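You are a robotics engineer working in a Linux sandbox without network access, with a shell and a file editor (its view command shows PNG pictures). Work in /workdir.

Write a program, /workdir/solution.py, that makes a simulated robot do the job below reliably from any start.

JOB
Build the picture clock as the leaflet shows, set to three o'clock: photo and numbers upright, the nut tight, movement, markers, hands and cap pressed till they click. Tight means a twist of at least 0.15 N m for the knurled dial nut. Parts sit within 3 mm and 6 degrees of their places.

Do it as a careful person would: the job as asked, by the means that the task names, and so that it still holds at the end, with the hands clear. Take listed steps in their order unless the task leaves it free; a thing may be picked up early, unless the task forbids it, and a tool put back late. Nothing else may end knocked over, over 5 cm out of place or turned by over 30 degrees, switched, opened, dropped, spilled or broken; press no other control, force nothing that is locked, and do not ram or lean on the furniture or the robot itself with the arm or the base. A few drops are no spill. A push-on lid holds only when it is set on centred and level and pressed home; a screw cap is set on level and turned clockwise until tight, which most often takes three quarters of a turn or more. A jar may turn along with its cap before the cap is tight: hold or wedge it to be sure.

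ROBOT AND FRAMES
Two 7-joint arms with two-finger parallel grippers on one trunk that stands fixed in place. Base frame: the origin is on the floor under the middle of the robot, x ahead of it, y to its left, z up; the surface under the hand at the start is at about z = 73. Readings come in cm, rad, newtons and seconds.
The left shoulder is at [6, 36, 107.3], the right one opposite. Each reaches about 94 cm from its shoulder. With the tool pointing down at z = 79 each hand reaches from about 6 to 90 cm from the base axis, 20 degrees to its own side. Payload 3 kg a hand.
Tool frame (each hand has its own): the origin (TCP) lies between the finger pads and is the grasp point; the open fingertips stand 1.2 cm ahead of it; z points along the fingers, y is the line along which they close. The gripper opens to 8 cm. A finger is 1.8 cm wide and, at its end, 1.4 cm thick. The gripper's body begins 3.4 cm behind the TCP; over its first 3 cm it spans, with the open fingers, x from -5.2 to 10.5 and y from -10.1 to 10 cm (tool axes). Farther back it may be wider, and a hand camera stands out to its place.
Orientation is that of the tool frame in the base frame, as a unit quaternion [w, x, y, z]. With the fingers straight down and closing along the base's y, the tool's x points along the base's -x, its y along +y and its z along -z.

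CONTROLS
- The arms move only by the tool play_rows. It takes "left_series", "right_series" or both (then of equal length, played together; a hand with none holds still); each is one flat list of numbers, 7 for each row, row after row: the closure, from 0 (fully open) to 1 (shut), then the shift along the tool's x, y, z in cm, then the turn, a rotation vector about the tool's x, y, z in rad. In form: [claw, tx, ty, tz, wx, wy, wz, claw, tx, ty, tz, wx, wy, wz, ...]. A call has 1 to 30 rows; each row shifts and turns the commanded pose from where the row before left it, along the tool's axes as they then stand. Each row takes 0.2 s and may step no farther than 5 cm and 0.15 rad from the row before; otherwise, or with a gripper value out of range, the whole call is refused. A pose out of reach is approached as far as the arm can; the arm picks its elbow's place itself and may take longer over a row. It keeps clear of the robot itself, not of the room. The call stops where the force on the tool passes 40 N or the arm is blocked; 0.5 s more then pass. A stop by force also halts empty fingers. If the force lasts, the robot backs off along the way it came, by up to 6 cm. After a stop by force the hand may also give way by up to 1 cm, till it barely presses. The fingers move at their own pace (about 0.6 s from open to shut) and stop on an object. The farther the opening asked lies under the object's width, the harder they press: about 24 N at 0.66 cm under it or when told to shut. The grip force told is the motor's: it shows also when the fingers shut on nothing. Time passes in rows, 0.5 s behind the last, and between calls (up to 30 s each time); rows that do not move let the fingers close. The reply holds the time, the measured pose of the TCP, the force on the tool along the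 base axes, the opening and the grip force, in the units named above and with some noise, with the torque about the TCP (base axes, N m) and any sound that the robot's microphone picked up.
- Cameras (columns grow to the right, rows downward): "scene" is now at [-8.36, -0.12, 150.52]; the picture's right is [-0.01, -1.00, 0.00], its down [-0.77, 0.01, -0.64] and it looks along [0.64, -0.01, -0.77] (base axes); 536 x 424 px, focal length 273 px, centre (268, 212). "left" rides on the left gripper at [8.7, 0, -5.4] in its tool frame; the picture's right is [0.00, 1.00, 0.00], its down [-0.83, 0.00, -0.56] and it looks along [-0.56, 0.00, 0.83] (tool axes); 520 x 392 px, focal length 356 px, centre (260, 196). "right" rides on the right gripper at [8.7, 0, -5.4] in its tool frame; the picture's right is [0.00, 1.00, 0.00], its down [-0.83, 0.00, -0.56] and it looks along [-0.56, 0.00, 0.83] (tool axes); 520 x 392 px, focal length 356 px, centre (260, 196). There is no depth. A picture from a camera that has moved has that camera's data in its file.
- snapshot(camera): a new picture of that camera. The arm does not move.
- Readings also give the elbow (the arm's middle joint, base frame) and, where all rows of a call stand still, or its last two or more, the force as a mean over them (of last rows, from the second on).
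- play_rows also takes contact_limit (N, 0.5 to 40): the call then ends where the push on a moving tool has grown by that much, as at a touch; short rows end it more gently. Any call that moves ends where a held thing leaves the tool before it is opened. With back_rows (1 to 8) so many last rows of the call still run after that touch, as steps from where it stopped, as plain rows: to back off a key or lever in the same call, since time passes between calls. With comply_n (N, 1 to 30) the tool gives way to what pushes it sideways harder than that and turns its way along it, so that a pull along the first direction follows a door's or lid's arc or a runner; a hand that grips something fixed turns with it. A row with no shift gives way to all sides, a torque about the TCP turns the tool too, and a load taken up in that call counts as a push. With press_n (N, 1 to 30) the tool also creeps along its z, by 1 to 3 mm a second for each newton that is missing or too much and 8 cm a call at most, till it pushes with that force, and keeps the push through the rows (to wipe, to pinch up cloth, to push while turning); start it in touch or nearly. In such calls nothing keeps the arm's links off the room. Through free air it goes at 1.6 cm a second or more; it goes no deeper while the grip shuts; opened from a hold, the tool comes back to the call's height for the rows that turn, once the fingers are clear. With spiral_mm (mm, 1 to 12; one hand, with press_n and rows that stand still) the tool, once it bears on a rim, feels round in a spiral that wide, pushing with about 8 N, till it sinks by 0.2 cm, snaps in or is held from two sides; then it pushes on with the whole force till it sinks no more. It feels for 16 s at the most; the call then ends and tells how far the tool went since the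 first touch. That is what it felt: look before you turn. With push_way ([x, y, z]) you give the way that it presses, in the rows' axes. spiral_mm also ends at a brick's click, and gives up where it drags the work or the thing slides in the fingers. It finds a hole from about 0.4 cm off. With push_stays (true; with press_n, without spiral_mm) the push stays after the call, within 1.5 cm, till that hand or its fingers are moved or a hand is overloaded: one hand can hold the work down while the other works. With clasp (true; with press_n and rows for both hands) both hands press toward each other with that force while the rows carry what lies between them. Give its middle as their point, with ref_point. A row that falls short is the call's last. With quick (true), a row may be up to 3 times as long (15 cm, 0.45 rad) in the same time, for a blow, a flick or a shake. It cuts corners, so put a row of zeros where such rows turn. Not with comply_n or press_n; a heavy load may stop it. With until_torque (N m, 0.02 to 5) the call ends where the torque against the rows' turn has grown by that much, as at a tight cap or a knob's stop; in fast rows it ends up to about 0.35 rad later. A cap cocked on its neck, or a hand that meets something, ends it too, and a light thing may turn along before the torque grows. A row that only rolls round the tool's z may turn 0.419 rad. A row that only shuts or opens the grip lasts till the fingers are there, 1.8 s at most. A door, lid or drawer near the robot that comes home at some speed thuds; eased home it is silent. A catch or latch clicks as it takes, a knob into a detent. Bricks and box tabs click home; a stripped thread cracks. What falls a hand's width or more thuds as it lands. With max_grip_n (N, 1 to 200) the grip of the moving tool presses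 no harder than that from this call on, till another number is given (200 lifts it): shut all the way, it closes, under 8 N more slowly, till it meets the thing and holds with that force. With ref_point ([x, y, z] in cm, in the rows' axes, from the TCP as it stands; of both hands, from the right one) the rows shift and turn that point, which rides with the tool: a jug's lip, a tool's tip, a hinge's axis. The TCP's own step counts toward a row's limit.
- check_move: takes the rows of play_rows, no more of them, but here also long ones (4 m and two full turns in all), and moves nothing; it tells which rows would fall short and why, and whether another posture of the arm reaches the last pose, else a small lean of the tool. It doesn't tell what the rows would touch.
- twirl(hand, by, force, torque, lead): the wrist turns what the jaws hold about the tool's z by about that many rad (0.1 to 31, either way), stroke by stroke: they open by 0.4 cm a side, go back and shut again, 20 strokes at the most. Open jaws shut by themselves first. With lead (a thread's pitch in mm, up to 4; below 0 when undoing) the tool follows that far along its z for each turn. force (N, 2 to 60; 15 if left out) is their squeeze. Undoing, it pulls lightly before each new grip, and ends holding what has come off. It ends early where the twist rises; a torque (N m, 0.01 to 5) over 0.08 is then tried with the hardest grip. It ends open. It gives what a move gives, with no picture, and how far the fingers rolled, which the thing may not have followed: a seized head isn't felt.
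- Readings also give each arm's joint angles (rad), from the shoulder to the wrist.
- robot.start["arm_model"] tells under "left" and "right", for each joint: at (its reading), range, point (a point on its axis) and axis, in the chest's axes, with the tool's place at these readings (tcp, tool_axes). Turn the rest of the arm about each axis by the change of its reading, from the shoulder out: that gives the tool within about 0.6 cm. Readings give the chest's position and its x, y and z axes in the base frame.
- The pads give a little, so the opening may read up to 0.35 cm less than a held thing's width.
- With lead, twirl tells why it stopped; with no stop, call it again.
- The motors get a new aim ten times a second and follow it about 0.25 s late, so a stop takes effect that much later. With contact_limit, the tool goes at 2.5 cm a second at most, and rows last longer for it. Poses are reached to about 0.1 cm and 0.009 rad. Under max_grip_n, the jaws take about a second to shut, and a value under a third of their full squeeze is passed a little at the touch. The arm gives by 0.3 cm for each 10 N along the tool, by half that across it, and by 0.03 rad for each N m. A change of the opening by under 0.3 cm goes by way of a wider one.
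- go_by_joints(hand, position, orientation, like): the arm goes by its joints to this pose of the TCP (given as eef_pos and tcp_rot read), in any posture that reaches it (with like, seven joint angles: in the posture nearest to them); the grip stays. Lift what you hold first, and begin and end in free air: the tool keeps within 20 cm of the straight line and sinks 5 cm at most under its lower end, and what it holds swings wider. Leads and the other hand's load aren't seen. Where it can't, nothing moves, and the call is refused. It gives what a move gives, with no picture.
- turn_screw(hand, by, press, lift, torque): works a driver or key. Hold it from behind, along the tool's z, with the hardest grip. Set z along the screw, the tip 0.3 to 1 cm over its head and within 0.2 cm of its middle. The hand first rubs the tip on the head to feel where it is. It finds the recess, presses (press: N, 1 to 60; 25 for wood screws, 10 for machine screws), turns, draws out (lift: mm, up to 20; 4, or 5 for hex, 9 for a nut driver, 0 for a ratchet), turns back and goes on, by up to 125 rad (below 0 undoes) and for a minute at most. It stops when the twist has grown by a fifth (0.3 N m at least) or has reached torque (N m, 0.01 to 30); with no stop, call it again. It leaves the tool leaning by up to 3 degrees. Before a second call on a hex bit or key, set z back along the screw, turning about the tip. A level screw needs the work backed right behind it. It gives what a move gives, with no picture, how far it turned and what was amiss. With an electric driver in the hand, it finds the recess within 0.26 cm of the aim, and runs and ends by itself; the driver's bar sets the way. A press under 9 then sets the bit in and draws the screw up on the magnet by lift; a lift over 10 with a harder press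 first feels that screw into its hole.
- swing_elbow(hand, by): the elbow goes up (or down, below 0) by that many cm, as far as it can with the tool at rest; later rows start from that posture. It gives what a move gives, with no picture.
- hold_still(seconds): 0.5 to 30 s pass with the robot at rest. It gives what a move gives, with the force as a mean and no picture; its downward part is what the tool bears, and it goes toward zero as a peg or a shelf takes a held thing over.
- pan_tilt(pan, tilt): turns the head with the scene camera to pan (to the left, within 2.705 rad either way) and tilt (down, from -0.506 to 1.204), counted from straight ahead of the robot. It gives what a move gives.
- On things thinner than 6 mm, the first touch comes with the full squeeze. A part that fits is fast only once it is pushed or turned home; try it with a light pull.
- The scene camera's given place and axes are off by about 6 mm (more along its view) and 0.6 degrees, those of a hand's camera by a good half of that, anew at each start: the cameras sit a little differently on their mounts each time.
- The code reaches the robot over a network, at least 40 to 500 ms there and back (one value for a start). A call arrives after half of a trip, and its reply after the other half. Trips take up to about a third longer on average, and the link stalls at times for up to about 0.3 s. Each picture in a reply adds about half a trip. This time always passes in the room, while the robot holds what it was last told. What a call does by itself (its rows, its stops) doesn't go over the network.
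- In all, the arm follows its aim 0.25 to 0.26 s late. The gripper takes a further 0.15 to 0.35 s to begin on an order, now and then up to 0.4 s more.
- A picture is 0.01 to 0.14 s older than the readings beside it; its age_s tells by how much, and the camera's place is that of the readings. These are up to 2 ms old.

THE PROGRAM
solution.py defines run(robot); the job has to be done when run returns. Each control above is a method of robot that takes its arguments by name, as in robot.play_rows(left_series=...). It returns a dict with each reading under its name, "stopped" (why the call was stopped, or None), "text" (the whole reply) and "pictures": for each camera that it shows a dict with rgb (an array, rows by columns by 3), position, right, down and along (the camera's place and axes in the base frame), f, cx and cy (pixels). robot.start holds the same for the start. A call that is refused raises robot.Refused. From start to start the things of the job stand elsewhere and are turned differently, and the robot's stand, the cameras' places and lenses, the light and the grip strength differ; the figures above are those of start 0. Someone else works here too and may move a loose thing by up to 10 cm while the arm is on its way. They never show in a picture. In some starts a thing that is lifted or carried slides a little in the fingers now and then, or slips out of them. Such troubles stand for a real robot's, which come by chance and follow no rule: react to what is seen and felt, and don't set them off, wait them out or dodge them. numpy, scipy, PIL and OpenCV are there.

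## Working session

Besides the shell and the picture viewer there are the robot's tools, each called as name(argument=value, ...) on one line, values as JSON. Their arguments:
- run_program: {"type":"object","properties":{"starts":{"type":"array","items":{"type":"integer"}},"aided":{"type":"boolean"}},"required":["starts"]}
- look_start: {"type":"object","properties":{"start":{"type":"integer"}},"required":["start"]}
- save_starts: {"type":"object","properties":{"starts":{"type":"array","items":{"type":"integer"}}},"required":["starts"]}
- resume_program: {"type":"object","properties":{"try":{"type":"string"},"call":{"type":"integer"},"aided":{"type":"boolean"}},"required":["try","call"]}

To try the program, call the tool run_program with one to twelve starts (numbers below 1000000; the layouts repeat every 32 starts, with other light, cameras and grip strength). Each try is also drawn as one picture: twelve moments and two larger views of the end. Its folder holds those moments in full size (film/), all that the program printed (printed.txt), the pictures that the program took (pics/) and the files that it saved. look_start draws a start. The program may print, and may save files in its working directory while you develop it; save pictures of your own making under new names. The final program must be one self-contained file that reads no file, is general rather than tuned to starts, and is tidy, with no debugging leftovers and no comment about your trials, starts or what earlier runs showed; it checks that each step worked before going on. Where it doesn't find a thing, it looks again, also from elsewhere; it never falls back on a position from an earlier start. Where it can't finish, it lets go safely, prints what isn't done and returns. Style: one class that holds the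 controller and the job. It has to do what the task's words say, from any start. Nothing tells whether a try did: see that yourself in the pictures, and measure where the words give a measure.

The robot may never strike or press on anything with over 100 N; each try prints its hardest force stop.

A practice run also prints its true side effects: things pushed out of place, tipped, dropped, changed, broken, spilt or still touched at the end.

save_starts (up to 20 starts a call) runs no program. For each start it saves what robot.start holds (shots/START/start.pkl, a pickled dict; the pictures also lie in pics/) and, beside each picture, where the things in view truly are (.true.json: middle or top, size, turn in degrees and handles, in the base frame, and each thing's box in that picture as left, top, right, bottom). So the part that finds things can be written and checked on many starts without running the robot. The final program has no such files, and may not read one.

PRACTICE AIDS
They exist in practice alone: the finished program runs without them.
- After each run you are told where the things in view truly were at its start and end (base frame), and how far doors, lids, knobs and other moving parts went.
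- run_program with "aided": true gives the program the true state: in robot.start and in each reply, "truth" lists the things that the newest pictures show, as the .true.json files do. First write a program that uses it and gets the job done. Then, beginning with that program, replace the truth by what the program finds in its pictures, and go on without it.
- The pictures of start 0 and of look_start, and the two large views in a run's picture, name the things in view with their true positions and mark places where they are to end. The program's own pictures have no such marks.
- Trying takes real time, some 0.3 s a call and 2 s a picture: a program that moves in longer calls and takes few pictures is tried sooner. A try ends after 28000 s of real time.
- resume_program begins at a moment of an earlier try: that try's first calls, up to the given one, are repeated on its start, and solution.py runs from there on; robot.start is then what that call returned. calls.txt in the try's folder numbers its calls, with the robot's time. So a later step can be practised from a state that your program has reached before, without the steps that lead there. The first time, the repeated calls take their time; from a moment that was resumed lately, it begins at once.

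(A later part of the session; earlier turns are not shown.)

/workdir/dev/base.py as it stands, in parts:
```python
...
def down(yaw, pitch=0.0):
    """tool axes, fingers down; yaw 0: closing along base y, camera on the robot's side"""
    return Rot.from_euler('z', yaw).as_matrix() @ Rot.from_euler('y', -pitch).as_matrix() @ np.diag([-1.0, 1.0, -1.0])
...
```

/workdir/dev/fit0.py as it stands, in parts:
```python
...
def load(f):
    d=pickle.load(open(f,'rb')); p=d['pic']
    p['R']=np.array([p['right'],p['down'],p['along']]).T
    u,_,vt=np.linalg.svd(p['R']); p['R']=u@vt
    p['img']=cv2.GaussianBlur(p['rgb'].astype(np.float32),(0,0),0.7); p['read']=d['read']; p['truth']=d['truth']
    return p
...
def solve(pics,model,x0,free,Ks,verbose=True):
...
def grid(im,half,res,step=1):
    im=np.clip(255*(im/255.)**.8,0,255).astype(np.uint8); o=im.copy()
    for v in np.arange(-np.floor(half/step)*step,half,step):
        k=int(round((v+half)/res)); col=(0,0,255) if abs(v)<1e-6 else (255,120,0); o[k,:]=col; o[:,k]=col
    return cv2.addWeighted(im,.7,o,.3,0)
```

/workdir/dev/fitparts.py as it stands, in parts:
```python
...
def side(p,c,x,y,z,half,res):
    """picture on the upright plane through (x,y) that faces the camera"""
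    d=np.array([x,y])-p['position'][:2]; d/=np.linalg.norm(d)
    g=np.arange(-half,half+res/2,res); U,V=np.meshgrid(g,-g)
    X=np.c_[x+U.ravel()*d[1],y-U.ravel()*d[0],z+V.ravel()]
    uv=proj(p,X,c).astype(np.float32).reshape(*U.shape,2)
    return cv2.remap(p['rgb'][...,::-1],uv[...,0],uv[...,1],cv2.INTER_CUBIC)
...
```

View /workdir/v/a.png

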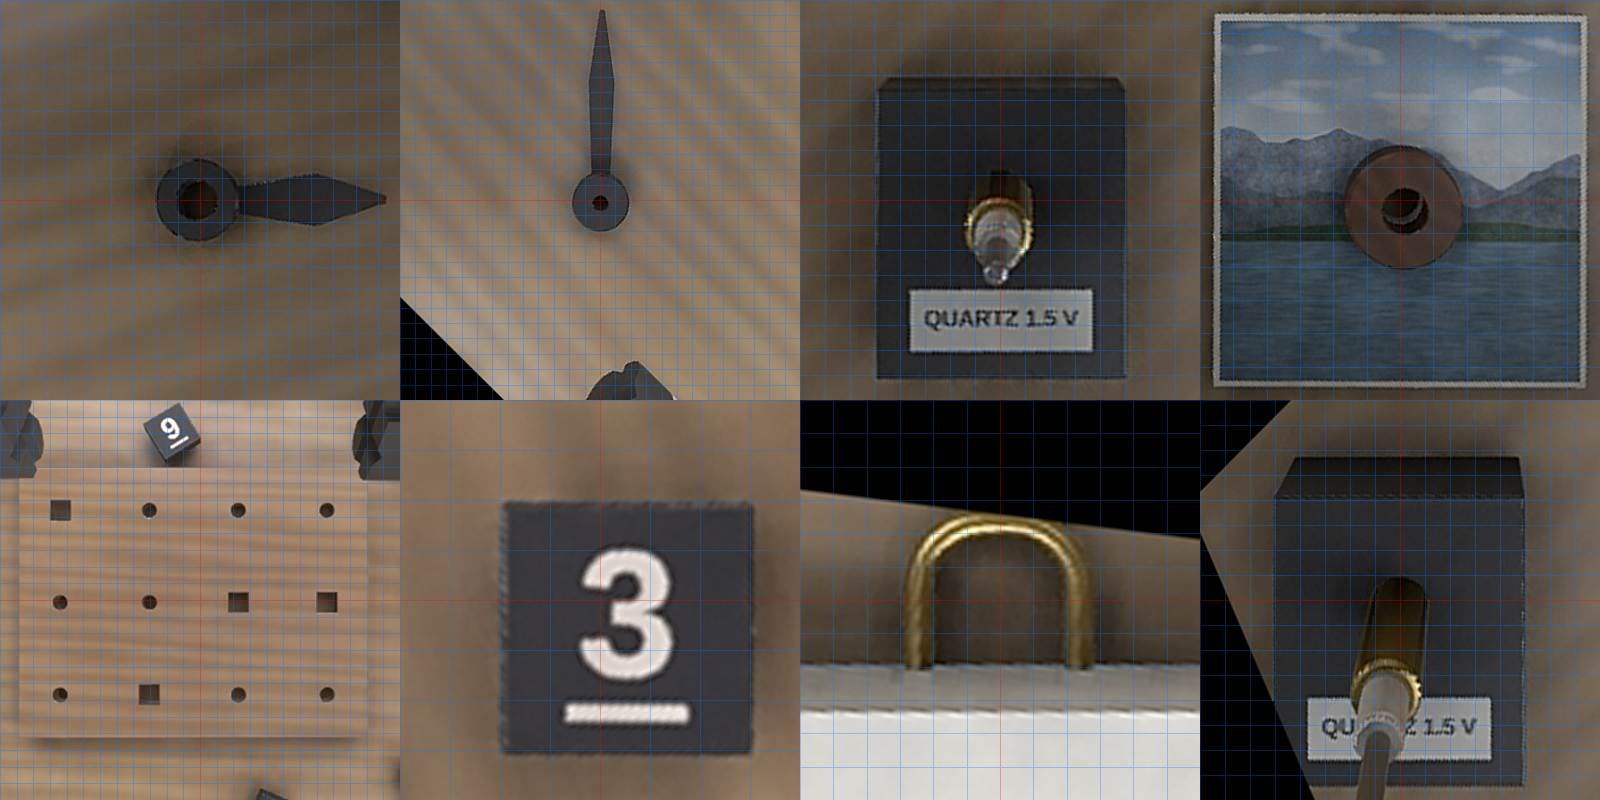

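```bash
cd /workdir/dev; cat > a_geometry.py <<'E'
"""Builds the picture clock as its leaflet shows it, set to three o'clock.

Every part is a small solid model. Parts are found, and followed in the fingers, by laying
the model's edges on the pictures of the hand cameras. Lengths are in cm, angles in rad.
"""
from itertools import product
from types import SimpleNamespace as Bag

import cv2
import numpy as np
from scipy import ndimage
from scipy.spatial import cKDTree
from scipy.spatial.transform import Rotation

TABLE = 73.0
UP = np.array([0.0, 0.0, 1.0])
QUARTER = np.pi / 2


# ---------------------------------------------------------------- poses (4 x 4 matrices)

def rigid(at=(0, 0, 0), turn=(0, 0, 0)):
    pose = np.eye(4)
    pose[:3, :3] = cv2.Rodrigues(np.array(turn, float))[0]
    pose[:3, 3] = at
    return pose


def yawed(at, yaw):
    return rigid(at, (0, 0, yaw))


def inverse(pose):
    return np.linalg.inv(pose)


def carry(pose, points):
    return np.asarray(points) @ pose[:3, :3].T + pose[:3, 3]


def nudged(pose, step):
    """The pose shifted by step[:3] and turned about its own origin by step[3:], in outer axes."""
    out = rigid(turn=step[3:]) @ pose
    out[:3, 3] = pose[:3, 3] + step[:3]
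    return out


def shifted(pose, shift):
    return rigid(shift) @ pose


def turn_between(first, second):
    return Rotation.from_matrix(second[:3, :3] @ first[:3, :3].T).as_rotvec()


def gap(first, second):
    """Level distance between two poses."""
    return float(np.hypot(*(first[:2, 3] - second[:2, 3])))


def heading(pose):
    return float(np.arctan2(pose[1, 0], pose[0, 0]))


def lean(pose):
    return float(np.arccos(np.clip(pose[2, 2], -1, 1)))


def wrap(angle, period=2 * np.pi):
    return (angle + period / 2) % period - period / 2


def unit(vectors):
    return vectors / np.maximum(np.linalg.norm(vectors, axis=-1, keepdims=True), 1e-9)


def tool_pose(at, yaw, pitch=0.0):
    """Fingers down. At yaw 0 they close along y; pitch swings them away from the camera's side."""
    return yawed(at, yaw) @ rigid(turn=(0, np.pi - pitch, 0))


# ---------------------------------------------------------------- solid models

def ring(radius, x=0.0, y=0.0, count=24):
    angle = (np.arange(count) + 0.5) * 2 * np.pi / count
    return np.c_[x + radius * np.cos(angle), y + radius * np.sin(angle)]


def oblong(x0, x1, y0, y1):
    return np.array([(x0, y0), (x1, y0), (x1, y1), (x0, y1)], float)


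def square(half, x=0.0, y=0.0):
    return oblong(x - half, x + half, y - half, y + half)


def solid(outline, levels, paint):
    """A convex body: the outline (anticlockwise), scaled at each (scale, height) of levels."""
    rings = np.array([np.c_[np.multiply(outline, s), np.full(len(outline), z)] for s, z in levels])
    ahead = np.roll(rings, -1, axis=1)
    sides = unit(np.cross(ahead[:-1] - rings[:-1], rings[1:] - rings[:-1]))
    lid = np.broadcast_to(UP, rings[:1].shape)
    faces = np.concatenate([-lid, sides, lid])
    edges = [(rings, ahead, faces[:-1], faces[1:], True),
             (rings[:-1], rings[1:], np.roll(sides, 1, axis=1), sides, len(outline) < 12)]
    normals = np.vstack([-UP, sides.reshape(-1, 3), UP])
    anchors = np.vstack([rings[0, 0], rings[:-1].reshape(-1, 3), rings[-1, 0]])
    return Bag(edges=edges, paint=paint, corners=rings.reshape(-1, 3),
               planes=(normals, (normals * anchors).sum(1)))


def prism(outline, low, high, paint):
    return solid(outline, [(1, low), (1, high)], paint)


def lathe(levels, paint):
    return solid(ring(1.0), levels, paint)


def mark(outline, height, facing=1):
    """A line on a level face: the rim of a hole, or print."""
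    points = np.c_[outline, np.full(len(outline), height)]
    normal = np.broadcast_to(UP * facing, points.shape)
    return Bag(edges=[(points, np.roll(points, -1, axis=0), normal, normal, True)], paint=None, corners=None)


def shape(spacing, *pieces):
    """Pieces joined into a model that holds points along all of its edges."""
    rows = []
    for piece in pieces:
        for *arrays, sharp in piece.edges:
            for start, end, one, other in zip(*(np.reshape(a, (-1, 3)) for a in arrays)):
                length = np.linalg.norm(end - start)
                count = max(1, round(length / spacing))
                for share in (np.arange(count) + 0.5) / count:
                    rows.append((start + share * (end - start), (end - start) / length, one, other,
                                 length / count, sharp, PAINTS.index(piece.paint)))
    points, along, one, other, length, sharp, paint = (np.array(column) for column in zip(*rows))
    bodies = [piece for piece in pieces if piece.corners is not None]
    corners = np.vstack([body.corners for body in bodies])
    return Bag(points=points, along=along, one=one, other=other, length=length, sharp=sharp, paint=paint,
               bodies=bodies, corners=corners, middle=(corners.min(0) + corners.max(0)) / 2,
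               radius=np.linalg.norm(corners[:, :2], axis=1).max())


def clock_hand(hole, blade):
    return shape(0.3, prism(ring(0.9), 0, 0.8, "dark"), prism(np.array(blade), 0, 0.15, "dark"),
                 mark(ring(hole, count=12), 0.8), mark(ring(hole, count=12), 0, -1))


PAINTS = (None, "brass", "dark")
TILE_HOLES = {9: (-7.8, 0), 6: (0, -7.8), 3: (7.8, 0), 12: (0, 7.8)}
STUD_HOLES = [(4.5, 7.8), (7.8, 4.5), (7.8, -4.5), (4.5, -7.8), (-4.5, -7.8), (-7.8, -4.5), (-7.8, 4.5), (-4.5, 7.8)]
RACK_SQUARE_HOLES = [(-8.1, 5.6), (2.7, 0), (8.1, 0), (-2.7, -5.6)]
RACK_ROUND_HOLES = [h for h in product((-8.1, -2.7, 2.7, 8.1), (-5.6, 0, 5.6)) if h not in RACK_SQUARE_HOLES]
POCKET = [(-2.53, -3.63), (2.53, -3.63), (2.53, -2.1), (4.6, -2.1), (4.6, 0.7), (2.53, 0.7), (2.53, 2.23),
          (-2.53, 2.23), (-2.53, 0.7), (-4.6, 0.7), (-4.6, -2.1), (-2.53, -2.1)]
CASE_TOP, CASE_FLOOR, RACK_TOP, RECESS, PIN = 3.6, 2.1, 1.6, 5.63, 0.8

SHAPES = {
    "case": shape(0.6, prism(square(10), 0, CASE_FLOOR, None),
                  *[prism(bar, CASE_FLOOR, CASE_TOP, None) for bar in (
                      oblong(-10, 10, RECESS, 10), oblong(-10, 10, -10, -RECESS),
                      oblong(RECESS, 10, -10, 10), oblong(-10, -RECESS, -10, 10))]),
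    "case face": shape(0.5, prism(square(10), 0, CASE_TOP, None), mark(square(RECESS), CASE_TOP),
                       *[mark(square(0.62, *h), CASE_TOP) for h in TILE_HOLES.values()],
                       *[mark(ring(0.41, *h, count=10), CASE_TOP) for h in STUD_HOLES]),
    "pocket": shape(0.4, prism(square(0.01), 0, 0.01, None), mark(np.array(POCKET), CASE_FLOOR)),
    "rack": shape(0.5, prism(oblong(-10.6, 10.6, -8.2, 8.2), 0, RACK_TOP, None),
                  *[mark(square(0.62, *h), RACK_TOP) for h in RACK_SQUARE_HOLES],
                  *[mark(ring(0.42, *h, count=10), RACK_TOP) for h in RACK_ROUND_HOLES]),
    "movement": shape(0.35, prism(oblong(-2.5, 2.5, -3.6, 2.2), 0, 1.6, "dark"),
                      mark(oblong(-1.83, 1.83, -3.05, -1.8), 1.6), prism(ring(0.6, count=16), 1.6, 4.0, "brass"),
                      prism(ring(0.4, count=12), 4.0, 4.9, None), prism(ring(0.2, count=12), 4.9, 6.3, None)),
    "photo": shape(0.5, prism(square(5.6), 0, 0.4, None), prism(ring(1.68), 0.4, 1.4, None),
                   mark(ring(0.66, count=12), 1.4)),
    "nut": shape(0.3, lathe([(1.3, 0), (1.3, 0.76)], "brass"),
                 mark(ring(0.65, count=16), 0.76), mark(ring(0.65, count=16), 0, -1)),
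    "tile": shape(0.25, prism(square(1.3), PIN, 1.7, "dark"), prism(square(0.6), 0, PIN, "dark")),
    "stud": shape(0.2, lathe([(0.8, PIN), (0.8, 1.6), (0.7, 1.7)], "brass"),
                  prism(ring(0.39, count=12), 0, PIN, "brass")),
    "hour": clock_hand(0.44, [(0.8, -0.28), (2.65, -0.58), (4.2, -0.08), (4.2, 0.08), (2.65, 0.58), (0.8, 0.28)]),
    "minute": clock_hand(0.24, [(0.28, 0.8), (0.4, 3.8), (0.08, 6.2), (-0.08, 6.2), (-0.4, 3.8), (-0.28, 0.8)]),
    "cap": shape(0.2, lathe([(0.81, 0), (0.81, 0.8), (0.46, 1.1)], "brass"), mark(ring(0.24, count=8), 0, -1)),
    "candle": shape(0.5, prism(ring(1.1), 0, 8.8, None)),
}
E
cat > b_vision.py <<'E'


# ---------------------------------------------------------------- pictures

MOUNT = rigid((8.64, 0, -5.37)) @ rigid(turn=(0, -0.597, 0)) @ rigid(turn=(0, 0, QUARTER))


def finger_outlines(width):
    """For each finger, corners that span its pad and its shank, in the tool's frame."""
    pad = list(product((-0.9, 0.9), (0, 1.4), (-0.7, 1.2)))
    shank = list(product((-1.05, 1.05), (0.7, 1.5), (-0.7,))) + list(product((-1.1, 1.1), (1.6, 2.7), (-2.6,)))
    return [(np.array(part) + (0, width / 2, 0)) * (1, side, 1) for side in (1, -1) for part in (pad, shank)]


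def make_view(picture, hand, width, fault):
    """A hand camera's picture with its edge and colour maps. fault is the error of its mount."""
    told = np.eye(4)
    told[:3, :3] = Rotation.from_matrix(np.array([picture[k] for k in ("right", "down", "along")]).T).as_matrix()
    told[:3, 3] = picture["position"]
    rgb = np.ascontiguousarray(picture["rgb"])
    smooth = cv2.GaussianBlur(rgb.astype(np.float32), (0, 0), 0.8)
    mixed = smooth @ np.float32([[0.33, 0.8, 0.4], [0.45, -0.8, 0.6], [0.22, 0, -1.0]])
    level = cv2.GaussianBlur(mixed[..., 0], (0, 0), 2.0)[..., None] + 25
    view = Bag(hand=hand, width=width, rgb=rgb, told=told, tool=told @ inverse(MOUNT), f=picture["f"],
               centre=np.array([picture["cx"], picture["cy"]]) - 0.5, colour=smooth,
               dx=cv2.Sobel(mixed, -1, 1, 0, scale=0.125) / level, dy=cv2.Sobel(mixed, -1, 0, 1, scale=0.125) / level)
    aim_view(view, fault)
    view.paint = paint_map(view)
    return view


def aim_view(view, fault):
    """Sets the camera's true place and masks the fingers and the picture's border."""
    view.pose = view.told @ fault
    view.eye = view.pose[:3, 3]
    free = np.zeros(view.rgb.shape[:2], np.uint8)
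    free[2:-2, 2:-2] = 1
    for corners in finger_outlines(view.width):
        hull = cv2.convexHull(np.int32(np.round(project(view, carry(view.tool, corners)))))
        cv2.fillConvexPoly(free, hull, 0)
    view.free = cv2.erode(free, np.ones((5, 5), np.uint8))


def project(view, points, pose=None):
    pose = view.pose if pose is None else pose
    local = (points - pose[:3, 3]) @ pose[:3, :3]
    return local[..., :2] / np.maximum(local[..., 2:], 0.5) * view.f + view.centre


def sample(image, pixels):
    """The image's values at these pixels (any leading shape), zero outside."""
    flat = np.float32(pixels).reshape(-1, pixels.shape[-2], 2)
    values = cv2.remap(image, flat, None, cv2.INTER_LINEAR)
    return values.reshape(pixels.shape[:-1] + image.shape[2:])


def hidden(points, eye, things):
    """Which of the points the things, given as (shape, pose), hide from the eye."""
    out = np.zeros(len(points), bool)
    for model, pose in things:
        back = inverse(pose)
        start, ray = carry(back, points), unit(carry(back, eye) - carry(back, points))
        for normals, offsets in (body.planes for body in model.bodies):
            slope = ray @ normals.T
            way = (offsets - 0.01 - start @ normals.T) / np.where(np.abs(slope) < 1e-9, 1e-9, slope)
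            leaves = np.where(slope > -1e-9, way, np.inf).min(1)
            out |= leaves > np.maximum(np.where(slope <= -1e-9, way, -np.inf).max(1), 0) + 0.01
    return out


def trace(view, model, pose, blockers=()):
    """The model's edge points that the view shows, with their pixels and outward normals."""
    sight = unit(carry(inverse(pose), view.eye) - model.points)
    one, other = (sight * model.one).sum(1), (sight * model.other).sum(1)
    rim = (one > 0) != (other > 0)
    keep = np.flatnonzero(rim | model.sharp & (np.minimum(one, other) > 0.12))
    world = carry(pose, model.points[keep])
    pixels = project(view, world)
    if len(keep):
        seen = sample(view.free, pixels) > 0
        seen[seen] = ~hidden(world[seen], view.eye, [(model, pose)][:len(model.bodies) - 1] + list(blockers))
        keep, world, pixels = keep[seen], world[seen], pixels[seen]
    tangent = (project(view, world + 0.01 * model.along[keep] @ pose[:3, :3].T) - pixels) * 100
    outward = project(view, world + 0.01 * (model.one + model.other)[keep] @ pose[:3, :3].T) - pixels
    normal = unit(tangent[:, ::-1] * (1, -1))
    normal *= np.where((normal * outward).sum(1) < 0, -1, 1)[:, None]
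    return Bag(points=model.points[keep], pixels=pixels, normal=normal, rim=rim[keep], paint=model.paint[keep],
               length=model.length[keep] * np.linalg.norm(tangent, axis=1))


def edge_strength(view, pixels, normal):
    """How sharply the colour changes across the normal."""
    change = sample(view.dx, pixels) * normal[..., :1] + sample(view.dy, pixels) * normal[..., 1:]
    return np.sqrt(np.einsum("...i,...i", change, change))


def match(view, edges, reach):
    """Looks along each normal for the picture's edge; adds its pixel and a weight."""
    steps = np.arange(-reach - 0.5, reach + 0.6, 0.5)
    pixels = edges.pixels[:, None] + edges.normal[:, None] * steps[:, None]
    strength = edge_strength(view, pixels, edges.normal[:, None])
    peak = (strength[:, 1:-1] >= strength[:, :-2]) & (strength[:, 1:-1] > strength[:, 2:])
    merit = peak * np.sqrt(strength[:, 1:-1]) * np.exp(-0.5 * (steps[1:-1] / reach) ** 2)
    best, row = merit.argmax(1) + 1, np.arange(len(pixels))
    before, top, after = (strength[row, best + k] for k in (-1, 0, 1))
    offset = steps[best] + 0.25 * np.clip((before - after) / np.minimum(before - 2 * top + after, -1e-6), -1, 1)
    edges.found = edges.pixels + edges.normal * offset[:, None]
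    edges.weight = (peak.any(1) * np.clip(top / 0.05, 0, 1) ** 2 * np.clip(edges.length / 4, 0, 1)
                    * np.where(edges.rim | (edges.paint != 1), 1.0, 0.3))
    return edges


def misfit(view, edges, pose, camera=None):
    return ((project(view, carry(pose, edges.points), camera) - edges.found) * edges.normal).sum(1)


def descend(errors, weight, start, spread, reach):
    """Robust least squares on errors(x) in pixels; spread is how far each x is expected from zero."""
    x, free = start.copy(), np.flatnonzero(spread)
    now = errors(x)
    slope = np.array([(errors(x + 1e-4 * np.eye(len(x))[k]) - now) / 1e-4 for k in free]).T
    step = np.zeros(len(free))
    for _ in range(5):
        trust = weight / (1 + ((now + slope @ step) / max(0.5, reach / 3)) ** 2)
        step = -np.linalg.solve(slope.T * trust @ slope + np.diag(spread[free] ** -2.0),
                                slope.T * trust @ now + x[free] / spread[free] ** 2)
    x[free] += step
    return x


FLAT = (1.0, 1.0, 0, 0, 0, 0.3)


def refine(views, model, pose, spread=FLAT, reaches=(4, 2.5, 1.5), blockers=()):
    """Moves the pose till the model's edges lie on those of the views."""
    x = np.zeros(6)
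    for reach in reaches:
        traces = [(view, trace(view, model, nudged(pose, x), blockers)) for view in views]
        traces = [(view, match(view, edges, reach)) for view, edges in traces if len(edges.points) > 3]
        if traces:
            x = descend(lambda y: np.concatenate([misfit(v, e, nudged(pose, y)) for v, e in traces]),
                        np.concatenate([e.weight for _, e in traces]), x, np.array(spread, float), reach)
    return nudged(pose, x)


def agreement(views, model, pose, blockers=()):
    """The share of the model's visible edges that the views bear out, and their length in pixels."""
    good = total = 0.0
    for view in views:
        edges = trace(view, model, pose, blockers)
        if len(edges.points) > 3:
            match(view, edges, 2.0)
            near = np.abs(misfit(view, edges, pose)) < 1.0
            good += (edges.length * near * np.clip(edge_strength(view, edges.found, edges.normal) / 0.03, 0, 1)).sum()
            total += edges.length.sum()
    return good / max(total, 1.0), total


def from_above(view, image, grid, height):
    """The image laid on a level grid of points at that height, and where it is valid."""
    pixels = project(view, np.dstack([grid, np.full(grid.shape[:2], height)]))
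    return sample(image, pixels), sample(view.free, pixels) > 0


def paint_map(view):
    return None
E
cat > dl.py <<'E'
import os; os.environ['OMP_NUM_THREADS']='1'; os.environ['OPENBLAS_NUM_THREADS']='1'
import glob,pickle,json,time,sys
for f in sorted(glob.glob('/workdir/dev/[a-e]_*.py')): exec(compile(open(f).read(),f,'exec'))
np.set_printoptions(precision=3,suppress=True,linewidth=170)
def survey(s):
    S=pickle.load(open(sorted(glob.glob(f'/workdir/runs/*_start{s}/survey.pkl'))[0],'rb'))
    V=[make_view(v['pic'],v['hand'],v['read'][v['hand']+'_width'],np.eye(4)) for v in S]
    T={}
    for v in S:
        for t in v['truth'] or []: T[(t['name'],tuple(t['centre']))]=t
    return V,list(T.values())
def old(f,hand,width=8.0): return make_view(pickle.load(open(f,'rb'))['pic'],hand,width,np.eye(4))
def show(view,items,k=2,box=None,gamma=.8):
    im=cv2.resize(view.rgb[...,::-1],None,fx=k,fy=k,interpolation=cv2.INTER_CUBIC); im=np.uint8(255*(im/255.)**gamma); mid=None
    for m,p in items:
        e=trace(view,SHAPES[m] if isinstance(m,str) else m,p)
        for u,v in e.pixels: cv2.circle(im,(int(round((u+.5)*k-.5)),int(round((v+.5)*k-.5))),1 if k>2.5 else 0,(0,0,255),-1)
        if mid is None: mid=project(view,carry(p,(SHAPES[m] if isinstance(m,str) else m).middle))*k
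    if box: im=cv2.getRectSubPix(im,(box,box),(float(mid[0]),float(mid[1])))
    return im
def sheet(ims,n,name='a'):
    ims=list(ims); ims+=[ims[0]*0]*(-len(ims)%n)
    cv2.imwrite(f'/workdir/v/{name}.png',np.vstack([np.hstack(ims[i:i+n]) for i in range(0,len(ims),n)]))
E
python3 - <<'E'
from dl import *
print(MOUNT)
D='../runs/005_start0/'
V=[old(D+f'case{i}.pkl','right') for i in range(5)]
S,T=survey(0); V+=[v for v in S if v.hand=='right']
m=SHAPES['case face']; case=yawed((66.635,-3.575,73),1.6994); x=np.zeros(12)
for reach in (8,5,3,2,1.5,1.5):
    for v in V: aim_view(v,rigid(x[:3],x[3:6]))
    E=[(v,trace(v,m,nudged(case,x[6:]))) for v in V]; E=[(v,match(v,e,reach)) for v,e in E if len(e.points)>20]
    err=lambda y:np.concatenate([misfit(v,e,nudged(case,y[6:]),v.told@rigid(y[:3],y[3:6])) for v,e in E])
    x=descend(err,np.concatenate([e.weight for v,e in E]),x,np.array([1,1,1,.1,.1,.1,1,1,0,0,0,.1]),reach)
print(x*10,np.median(abs(err(x))),[np.median(abs(misfit(v,e,nudged(case,x[6:])))).round(2) for v,e in E])
np.save('cal0r.npy',x[:6])
v=V[4]; aim_view(v,rigid(x[:3],x[3:6]))
g=np.arange(0,1,1/500); ims=[]
for side in(1,-1):
    Y,Z=np.meshgrid(3.5+g*4,2-g*4); P=np.dstack([Y*0+.9,Y*side,Z]); px=project(v,carry(v.tool,P.reshape(-1,3))).reshape(500,500,2)
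    im=np.mean([sample(w.rgb,px) for w in V],0)[...,::-1]; im=np.uint8(np.clip(255*(im/200)**.7,0,255)); o=im.copy()
    for k in range(0,500,25): o[k]=o[:,k]=(0,0,255) if k%125==0 else (255,100,0)
    ims.append(cv2.addWeighted(im,.75,o,.25,0))
ims.append(cv2.resize(np.uint8(v.rgb[...,::-1]*(.5+.5*v.free[...,None])),(663,500)))
sheet([np.hstack(ims)],1)
E
```

```text
[[ 0.    -0.827 -0.562  8.64 ]
 [ 1.     0.     0.     0.   ]
 [ 0.    -0.562  0.827 -5.37 ]
 [ 0.     0.     0.     1.   ]]
[-1.387 -0.195 -1.836  0.042  0.078  0.    -0.062  0.019  0.     0.     0.    -0.002] 0.1767761282044129 [np.float64(0.14), np.float64(0.21), np.float64(0.14), np.float64(0.23), np.float64(0.15), np.float64(0.2), np.float64(0.22), np.float64(0.15), np.float64(0.29), np.float64(0.16), np.float64(0.13), np.float64(0.17), np.float64(0.13)]
```

View /workdir/v/a.png

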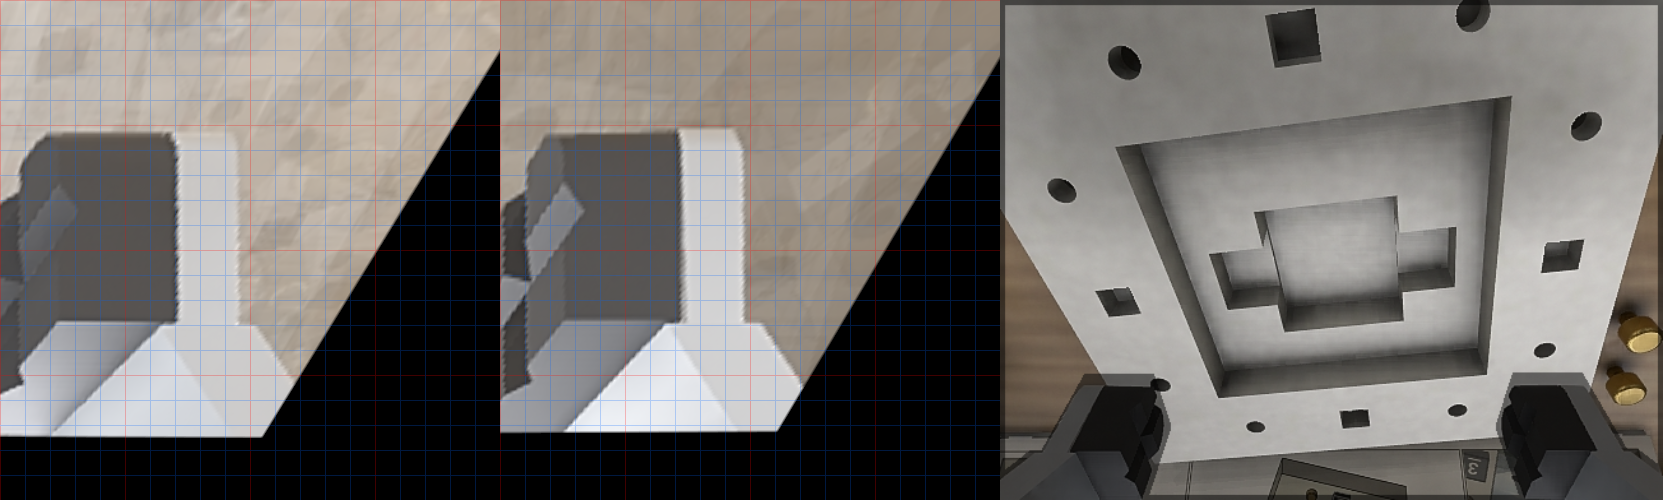

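```bash
cd /workdir; ls; ls dev runs; cat dev/a_geometry.py
```

```text
dev
pics
runs
shots
solution.py
start0
v
dev:
a_geometry.py
b_vision.py
base.py
base2.py
cal0.npy
cal0r.npy
dl.py
fit0.py
fitcase.py
fitparts.py

runs:
002_start1
004_start0
005_start0
006_start1
007_start0
008_start0
009_start0
009_start1
009_start10
009_start11
009_start17
009_start22
"""Builds the picture clock as its leaflet shows it, set to three o'clock.

Every part is a small solid model. Parts are found, and followed in the fingers, by laying
the model's edges on the pictures of the hand cameras. Lengths are in cm, angles in rad.
"""
from itertools import product
from types import SimpleNamespace as Bag

import cv2
import numpy as np
from scipy import ndimage
from scipy.spatial import cKDTree
from scipy.spatial.transform import Rotation

TABLE = 73.0
UP = np.array([0.0, 0.0, 1.0])
QUARTER = np.pi / 2


# ---------------------------------------------------------------- poses (4 x 4 matrices)

def rigid(at=(0, 0, 0), turn=(0, 0, 0)):
    pose = np.eye(4)
    pose[:3, :3] = cv2.Rodrigues(np.array(turn, float))[0]
    pose[:3, 3] = at
    return pose


def yawed(at, yaw):
    return rigid(at, (0, 0, yaw))


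def inverse(pose):
    return np.linalg.inv(pose)


def carry(pose, points):
    return np.asarray(points) @ pose[:3, :3].T + pose[:3, 3]


def nudged(pose, step):
    """The pose shifted by step[:3] and turned about its own origin by step[3:], in outer axes."""
    out = rigid(turn=step[3:]) @ pose
    out[:3, 3] = pose[:3, 3] + step[:3]
    return out


def shifted(pose, shift):
    return rigid(shift) @ pose


def turn_between(first, second):
    return Rotation.from_matrix(second[:3, :3] @ first[:3, :3].T).as_rotvec()


def gap(first, second):
    """Level distance between two poses."""
    return float(np.hypot(*(first[:2, 3] - second[:2, 3])))


def heading(pose):
    return float(np.arctan2(pose[1, 0], pose[0, 0]))


def lean(pose):
    return float(np.arccos(np.clip(pose[2, 2], -1, 1)))


def wrap(angle, period=2 * np.pi):
    return (angle + period / 2) % period - period / 2


def unit(vectors):
    return vectors / np.maximum(np.linalg.norm(vectors, axis=-1, keepdims=True), 1e-9)


def tool_pose(at, yaw, pitch=0.0):
    """Fingers down. At yaw 0 they close along y; pitch swings them away from the camera's side."""
    return yawed(at, yaw) @ rigid(turn=(0, np.pi - pitch, 0))


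# ---------------------------------------------------------------- solid models

def ring(radius, x=0.0, y=0.0, count=24):
    angle = (np.arange(count) + 0.5) * 2 * np.pi / count
    return np.c_[x + radius * np.cos(angle), y + radius * np.sin(angle)]


def oblong(x0, x1, y0, y1):
    return np.array([(x0, y0), (x1, y0), (x1, y1), (x0, y1)], float)


def square(half, x=0.0, y=0.0):
    return oblong(x - half, x + half, y - half, y + half)


def solid(outline, levels, paint):
    """A convex body: the outline (anticlockwise), scaled at each (scale, height) of levels."""
    rings = np.array([np.c_[np.multiply(outline, s), np.full(len(outline), z)] for s, z in levels])
    ahead = np.roll(rings, -1, axis=1)
    sides = unit(np.cross(ahead[:-1] - rings[:-1], rings[1:] - rings[:-1]))
    lid = np.broadcast_to(UP, rings[:1].shape)
    faces = np.concatenate([-lid, sides, lid])
    edges = [(rings, ahead, faces[:-1], faces[1:], True),
             (rings[:-1], rings[1:], np.roll(sides, 1, axis=1), sides, len(outline) < 12)]
    normals = np.vstack([-UP, sides.reshape(-1, 3), UP])
    anchors = np.vstack([rings[0, 0], rings[:-1].reshape(-1, 3), rings[-1, 0]])
    return Bag(edges=edges, paint=paint, corners=rings.reshape(-1, 3),
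               planes=(normals, (normals * anchors).sum(1)))


def prism(outline, low, high, paint):
    return solid(outline, [(1, low), (1, high)], paint)


def lathe(levels, paint):
    return solid(ring(1.0), levels, paint)


def mark(outline, height, facing=1):
    """A line on a level face: the rim of a hole, or print."""
    points = np.c_[outline, np.full(len(outline), height)]
    normal = np.broadcast_to(UP * facing, points.shape)
    return Bag(edges=[(points, np.roll(points, -1, axis=0), normal, normal, True)], paint=None, corners=None)


def shape(spacing, *pieces):
    """Pieces joined into a model that holds points along all of its edges."""
    rows = []
    for piece in pieces:
        for *arrays, sharp in piece.edges:
            for start, end, one, other in zip(*(np.reshape(a, (-1, 3)) for a in arrays)):
                length = np.linalg.norm(end - start)
                count = max(1, round(length / spacing))
                for share in (np.arange(count) + 0.5) / count:
                    rows.append((start + share * (end - start), (end - start) / length, one, other,
                                 length / count, sharp, PAINTS.index(piece.paint)))
    points, along, one, other, length, sharp, paint = (np.array(column) for column in zip(*rows))
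    bodies = [piece for piece in pieces if piece.corners is not None]
    corners = np.vstack([body.corners for body in bodies])
    return Bag(points=points, along=along, one=one, other=other, length=length, sharp=sharp, paint=paint,
               bodies=bodies, corners=corners, middle=(corners.min(0) + corners.max(0)) / 2,
               radius=np.linalg.norm(corners[:, :2], axis=1).max())


def clock_hand(hole, blade):
    return shape(0.3, prism(ring(0.9), 0, 0.8, "dark"), prism(np.array(blade), 0, 0.15, "dark"),
                 mark(ring(hole, count=12), 0.8), mark(ring(hole, count=12), 0, -1))


PAINTS = (None, "brass", "dark")
TILE_HOLES = {9: (-7.8, 0), 6: (0, -7.8), 3: (7.8, 0), 12: (0, 7.8)}
STUD_HOLES = [(4.5, 7.8), (7.8, 4.5), (7.8, -4.5), (4.5, -7.8), (-4.5, -7.8), (-7.8, -4.5), (-7.8, 4.5), (-4.5, 7.8)]
RACK_SQUARE_HOLES = [(-8.1, 5.6), (2.7, 0), (8.1, 0), (-2.7, -5.6)]
RACK_ROUND_HOLES = [h for h in product((-8.1, -2.7, 2.7, 8.1), (-5.6, 0, 5.6)) if h not in RACK_SQUARE_HOLES]
POCKET = [(-2.53, -3.63), (2.53, -3.63), (2.53, -2.1), (4.6, -2.1), (4.6, 0.7), (2.53, 0.7), (2.53, 2.23),
          (-2.53, 2.23), (-2.53, 0.7), (-4.6, 0.7), (-4.6, -2.1), (-2.53, -2.1)]
CASE_TOP, CASE_FLOOR, RACK_TOP, RECESS, PIN = 3.6, 2.1, 1.6, 5.63, 0.8

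SHAPES = {
    "case": shape(0.6, prism(square(10), 0, CASE_FLOOR, None),
                  *[prism(bar, CASE_FLOOR, CASE_TOP, None) for bar in (
                      oblong(-10, 10, RECESS, 10), oblong(-10, 10, -10, -RECESS),
                      oblong(RECESS, 10, -10, 10), oblong(-10, -RECESS, -10, 10))]),
    "case face": shape(0.5, prism(square(10), 0, CASE_TOP, None), mark(square(RECESS), CASE_TOP),
                       *[mark(square(0.62, *h), CASE_TOP) for h in TILE_HOLES.values()],
                       *[mark(ring(0.41, *h, count=10), CASE_TOP) for h in STUD_HOLES]),
    "pocket": shape(0.4, prism(square(0.01), 0, 0.01, None), mark(np.array(POCKET), CASE_FLOOR)),
    "rack": shape(0.5, prism(oblong(-10.6, 10.6, -8.2, 8.2), 0, RACK_TOP, None),
                  *[mark(square(0.62, *h), RACK_TOP) for h in RACK_SQUARE_HOLES],
                  *[mark(ring(0.42, *h, count=10), RACK_TOP) for h in RACK_ROUND_HOLES]),
    "movement": shape(0.35, prism(oblong(-2.5, 2.5, -3.6, 2.2), 0, 1.6, "dark"),
                      mark(oblong(-1.83, 1.83, -3.05, -1.8), 1.6), prism(ring(0.6, count=16), 1.6, 4.0, "brass"),
                      prism(ring(0.4, count=12), 4.0, 4.9, None), prism(ring(0.2, count=12), 4.9, 6.3, None)),
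    "photo": shape(0.5, prism(square(5.6), 0, 0.4, None), prism(ring(1.68), 0.4, 1.4, None),
                   mark(ring(0.66, count=12), 1.4)),
    "nut": shape(0.3, lathe([(1.3, 0), (1.3, 0.76)], "brass"),
                 mark(ring(0.65, count=16), 0.76), mark(ring(0.65, count=16), 0, -1)),
    "tile": shape(0.25, prism(square(1.3), PIN, 1.7, "dark"), prism(square(0.6), 0, PIN, "dark")),
    "stud": shape(0.2, lathe([(0.8, PIN), (0.8, 1.6), (0.7, 1.7)], "brass"),
                  prism(ring(0.39, count=12), 0, PIN, "brass")),
    "hour": clock_hand(0.44, [(0.8, -0.28), (2.65, -0.58), (4.2, -0.08), (4.2, 0.08), (2.65, 0.58), (0.8, 0.28)]),
    "minute": clock_hand(0.24, [(0.28, 0.8), (0.4, 3.8), (0.08, 6.2), (-0.08, 6.2), (-0.4, 3.8), (-0.28, 0.8)]),
    "cap": shape(0.2, lathe([(0.81, 0), (0.81, 0.8), (0.46, 1.1)], "brass"), mark(ring(0.24, count=8), 0, -1)),
    "candle": shape(0.5, prism(ring(1.1), 0, 8.8, None)),
}
```

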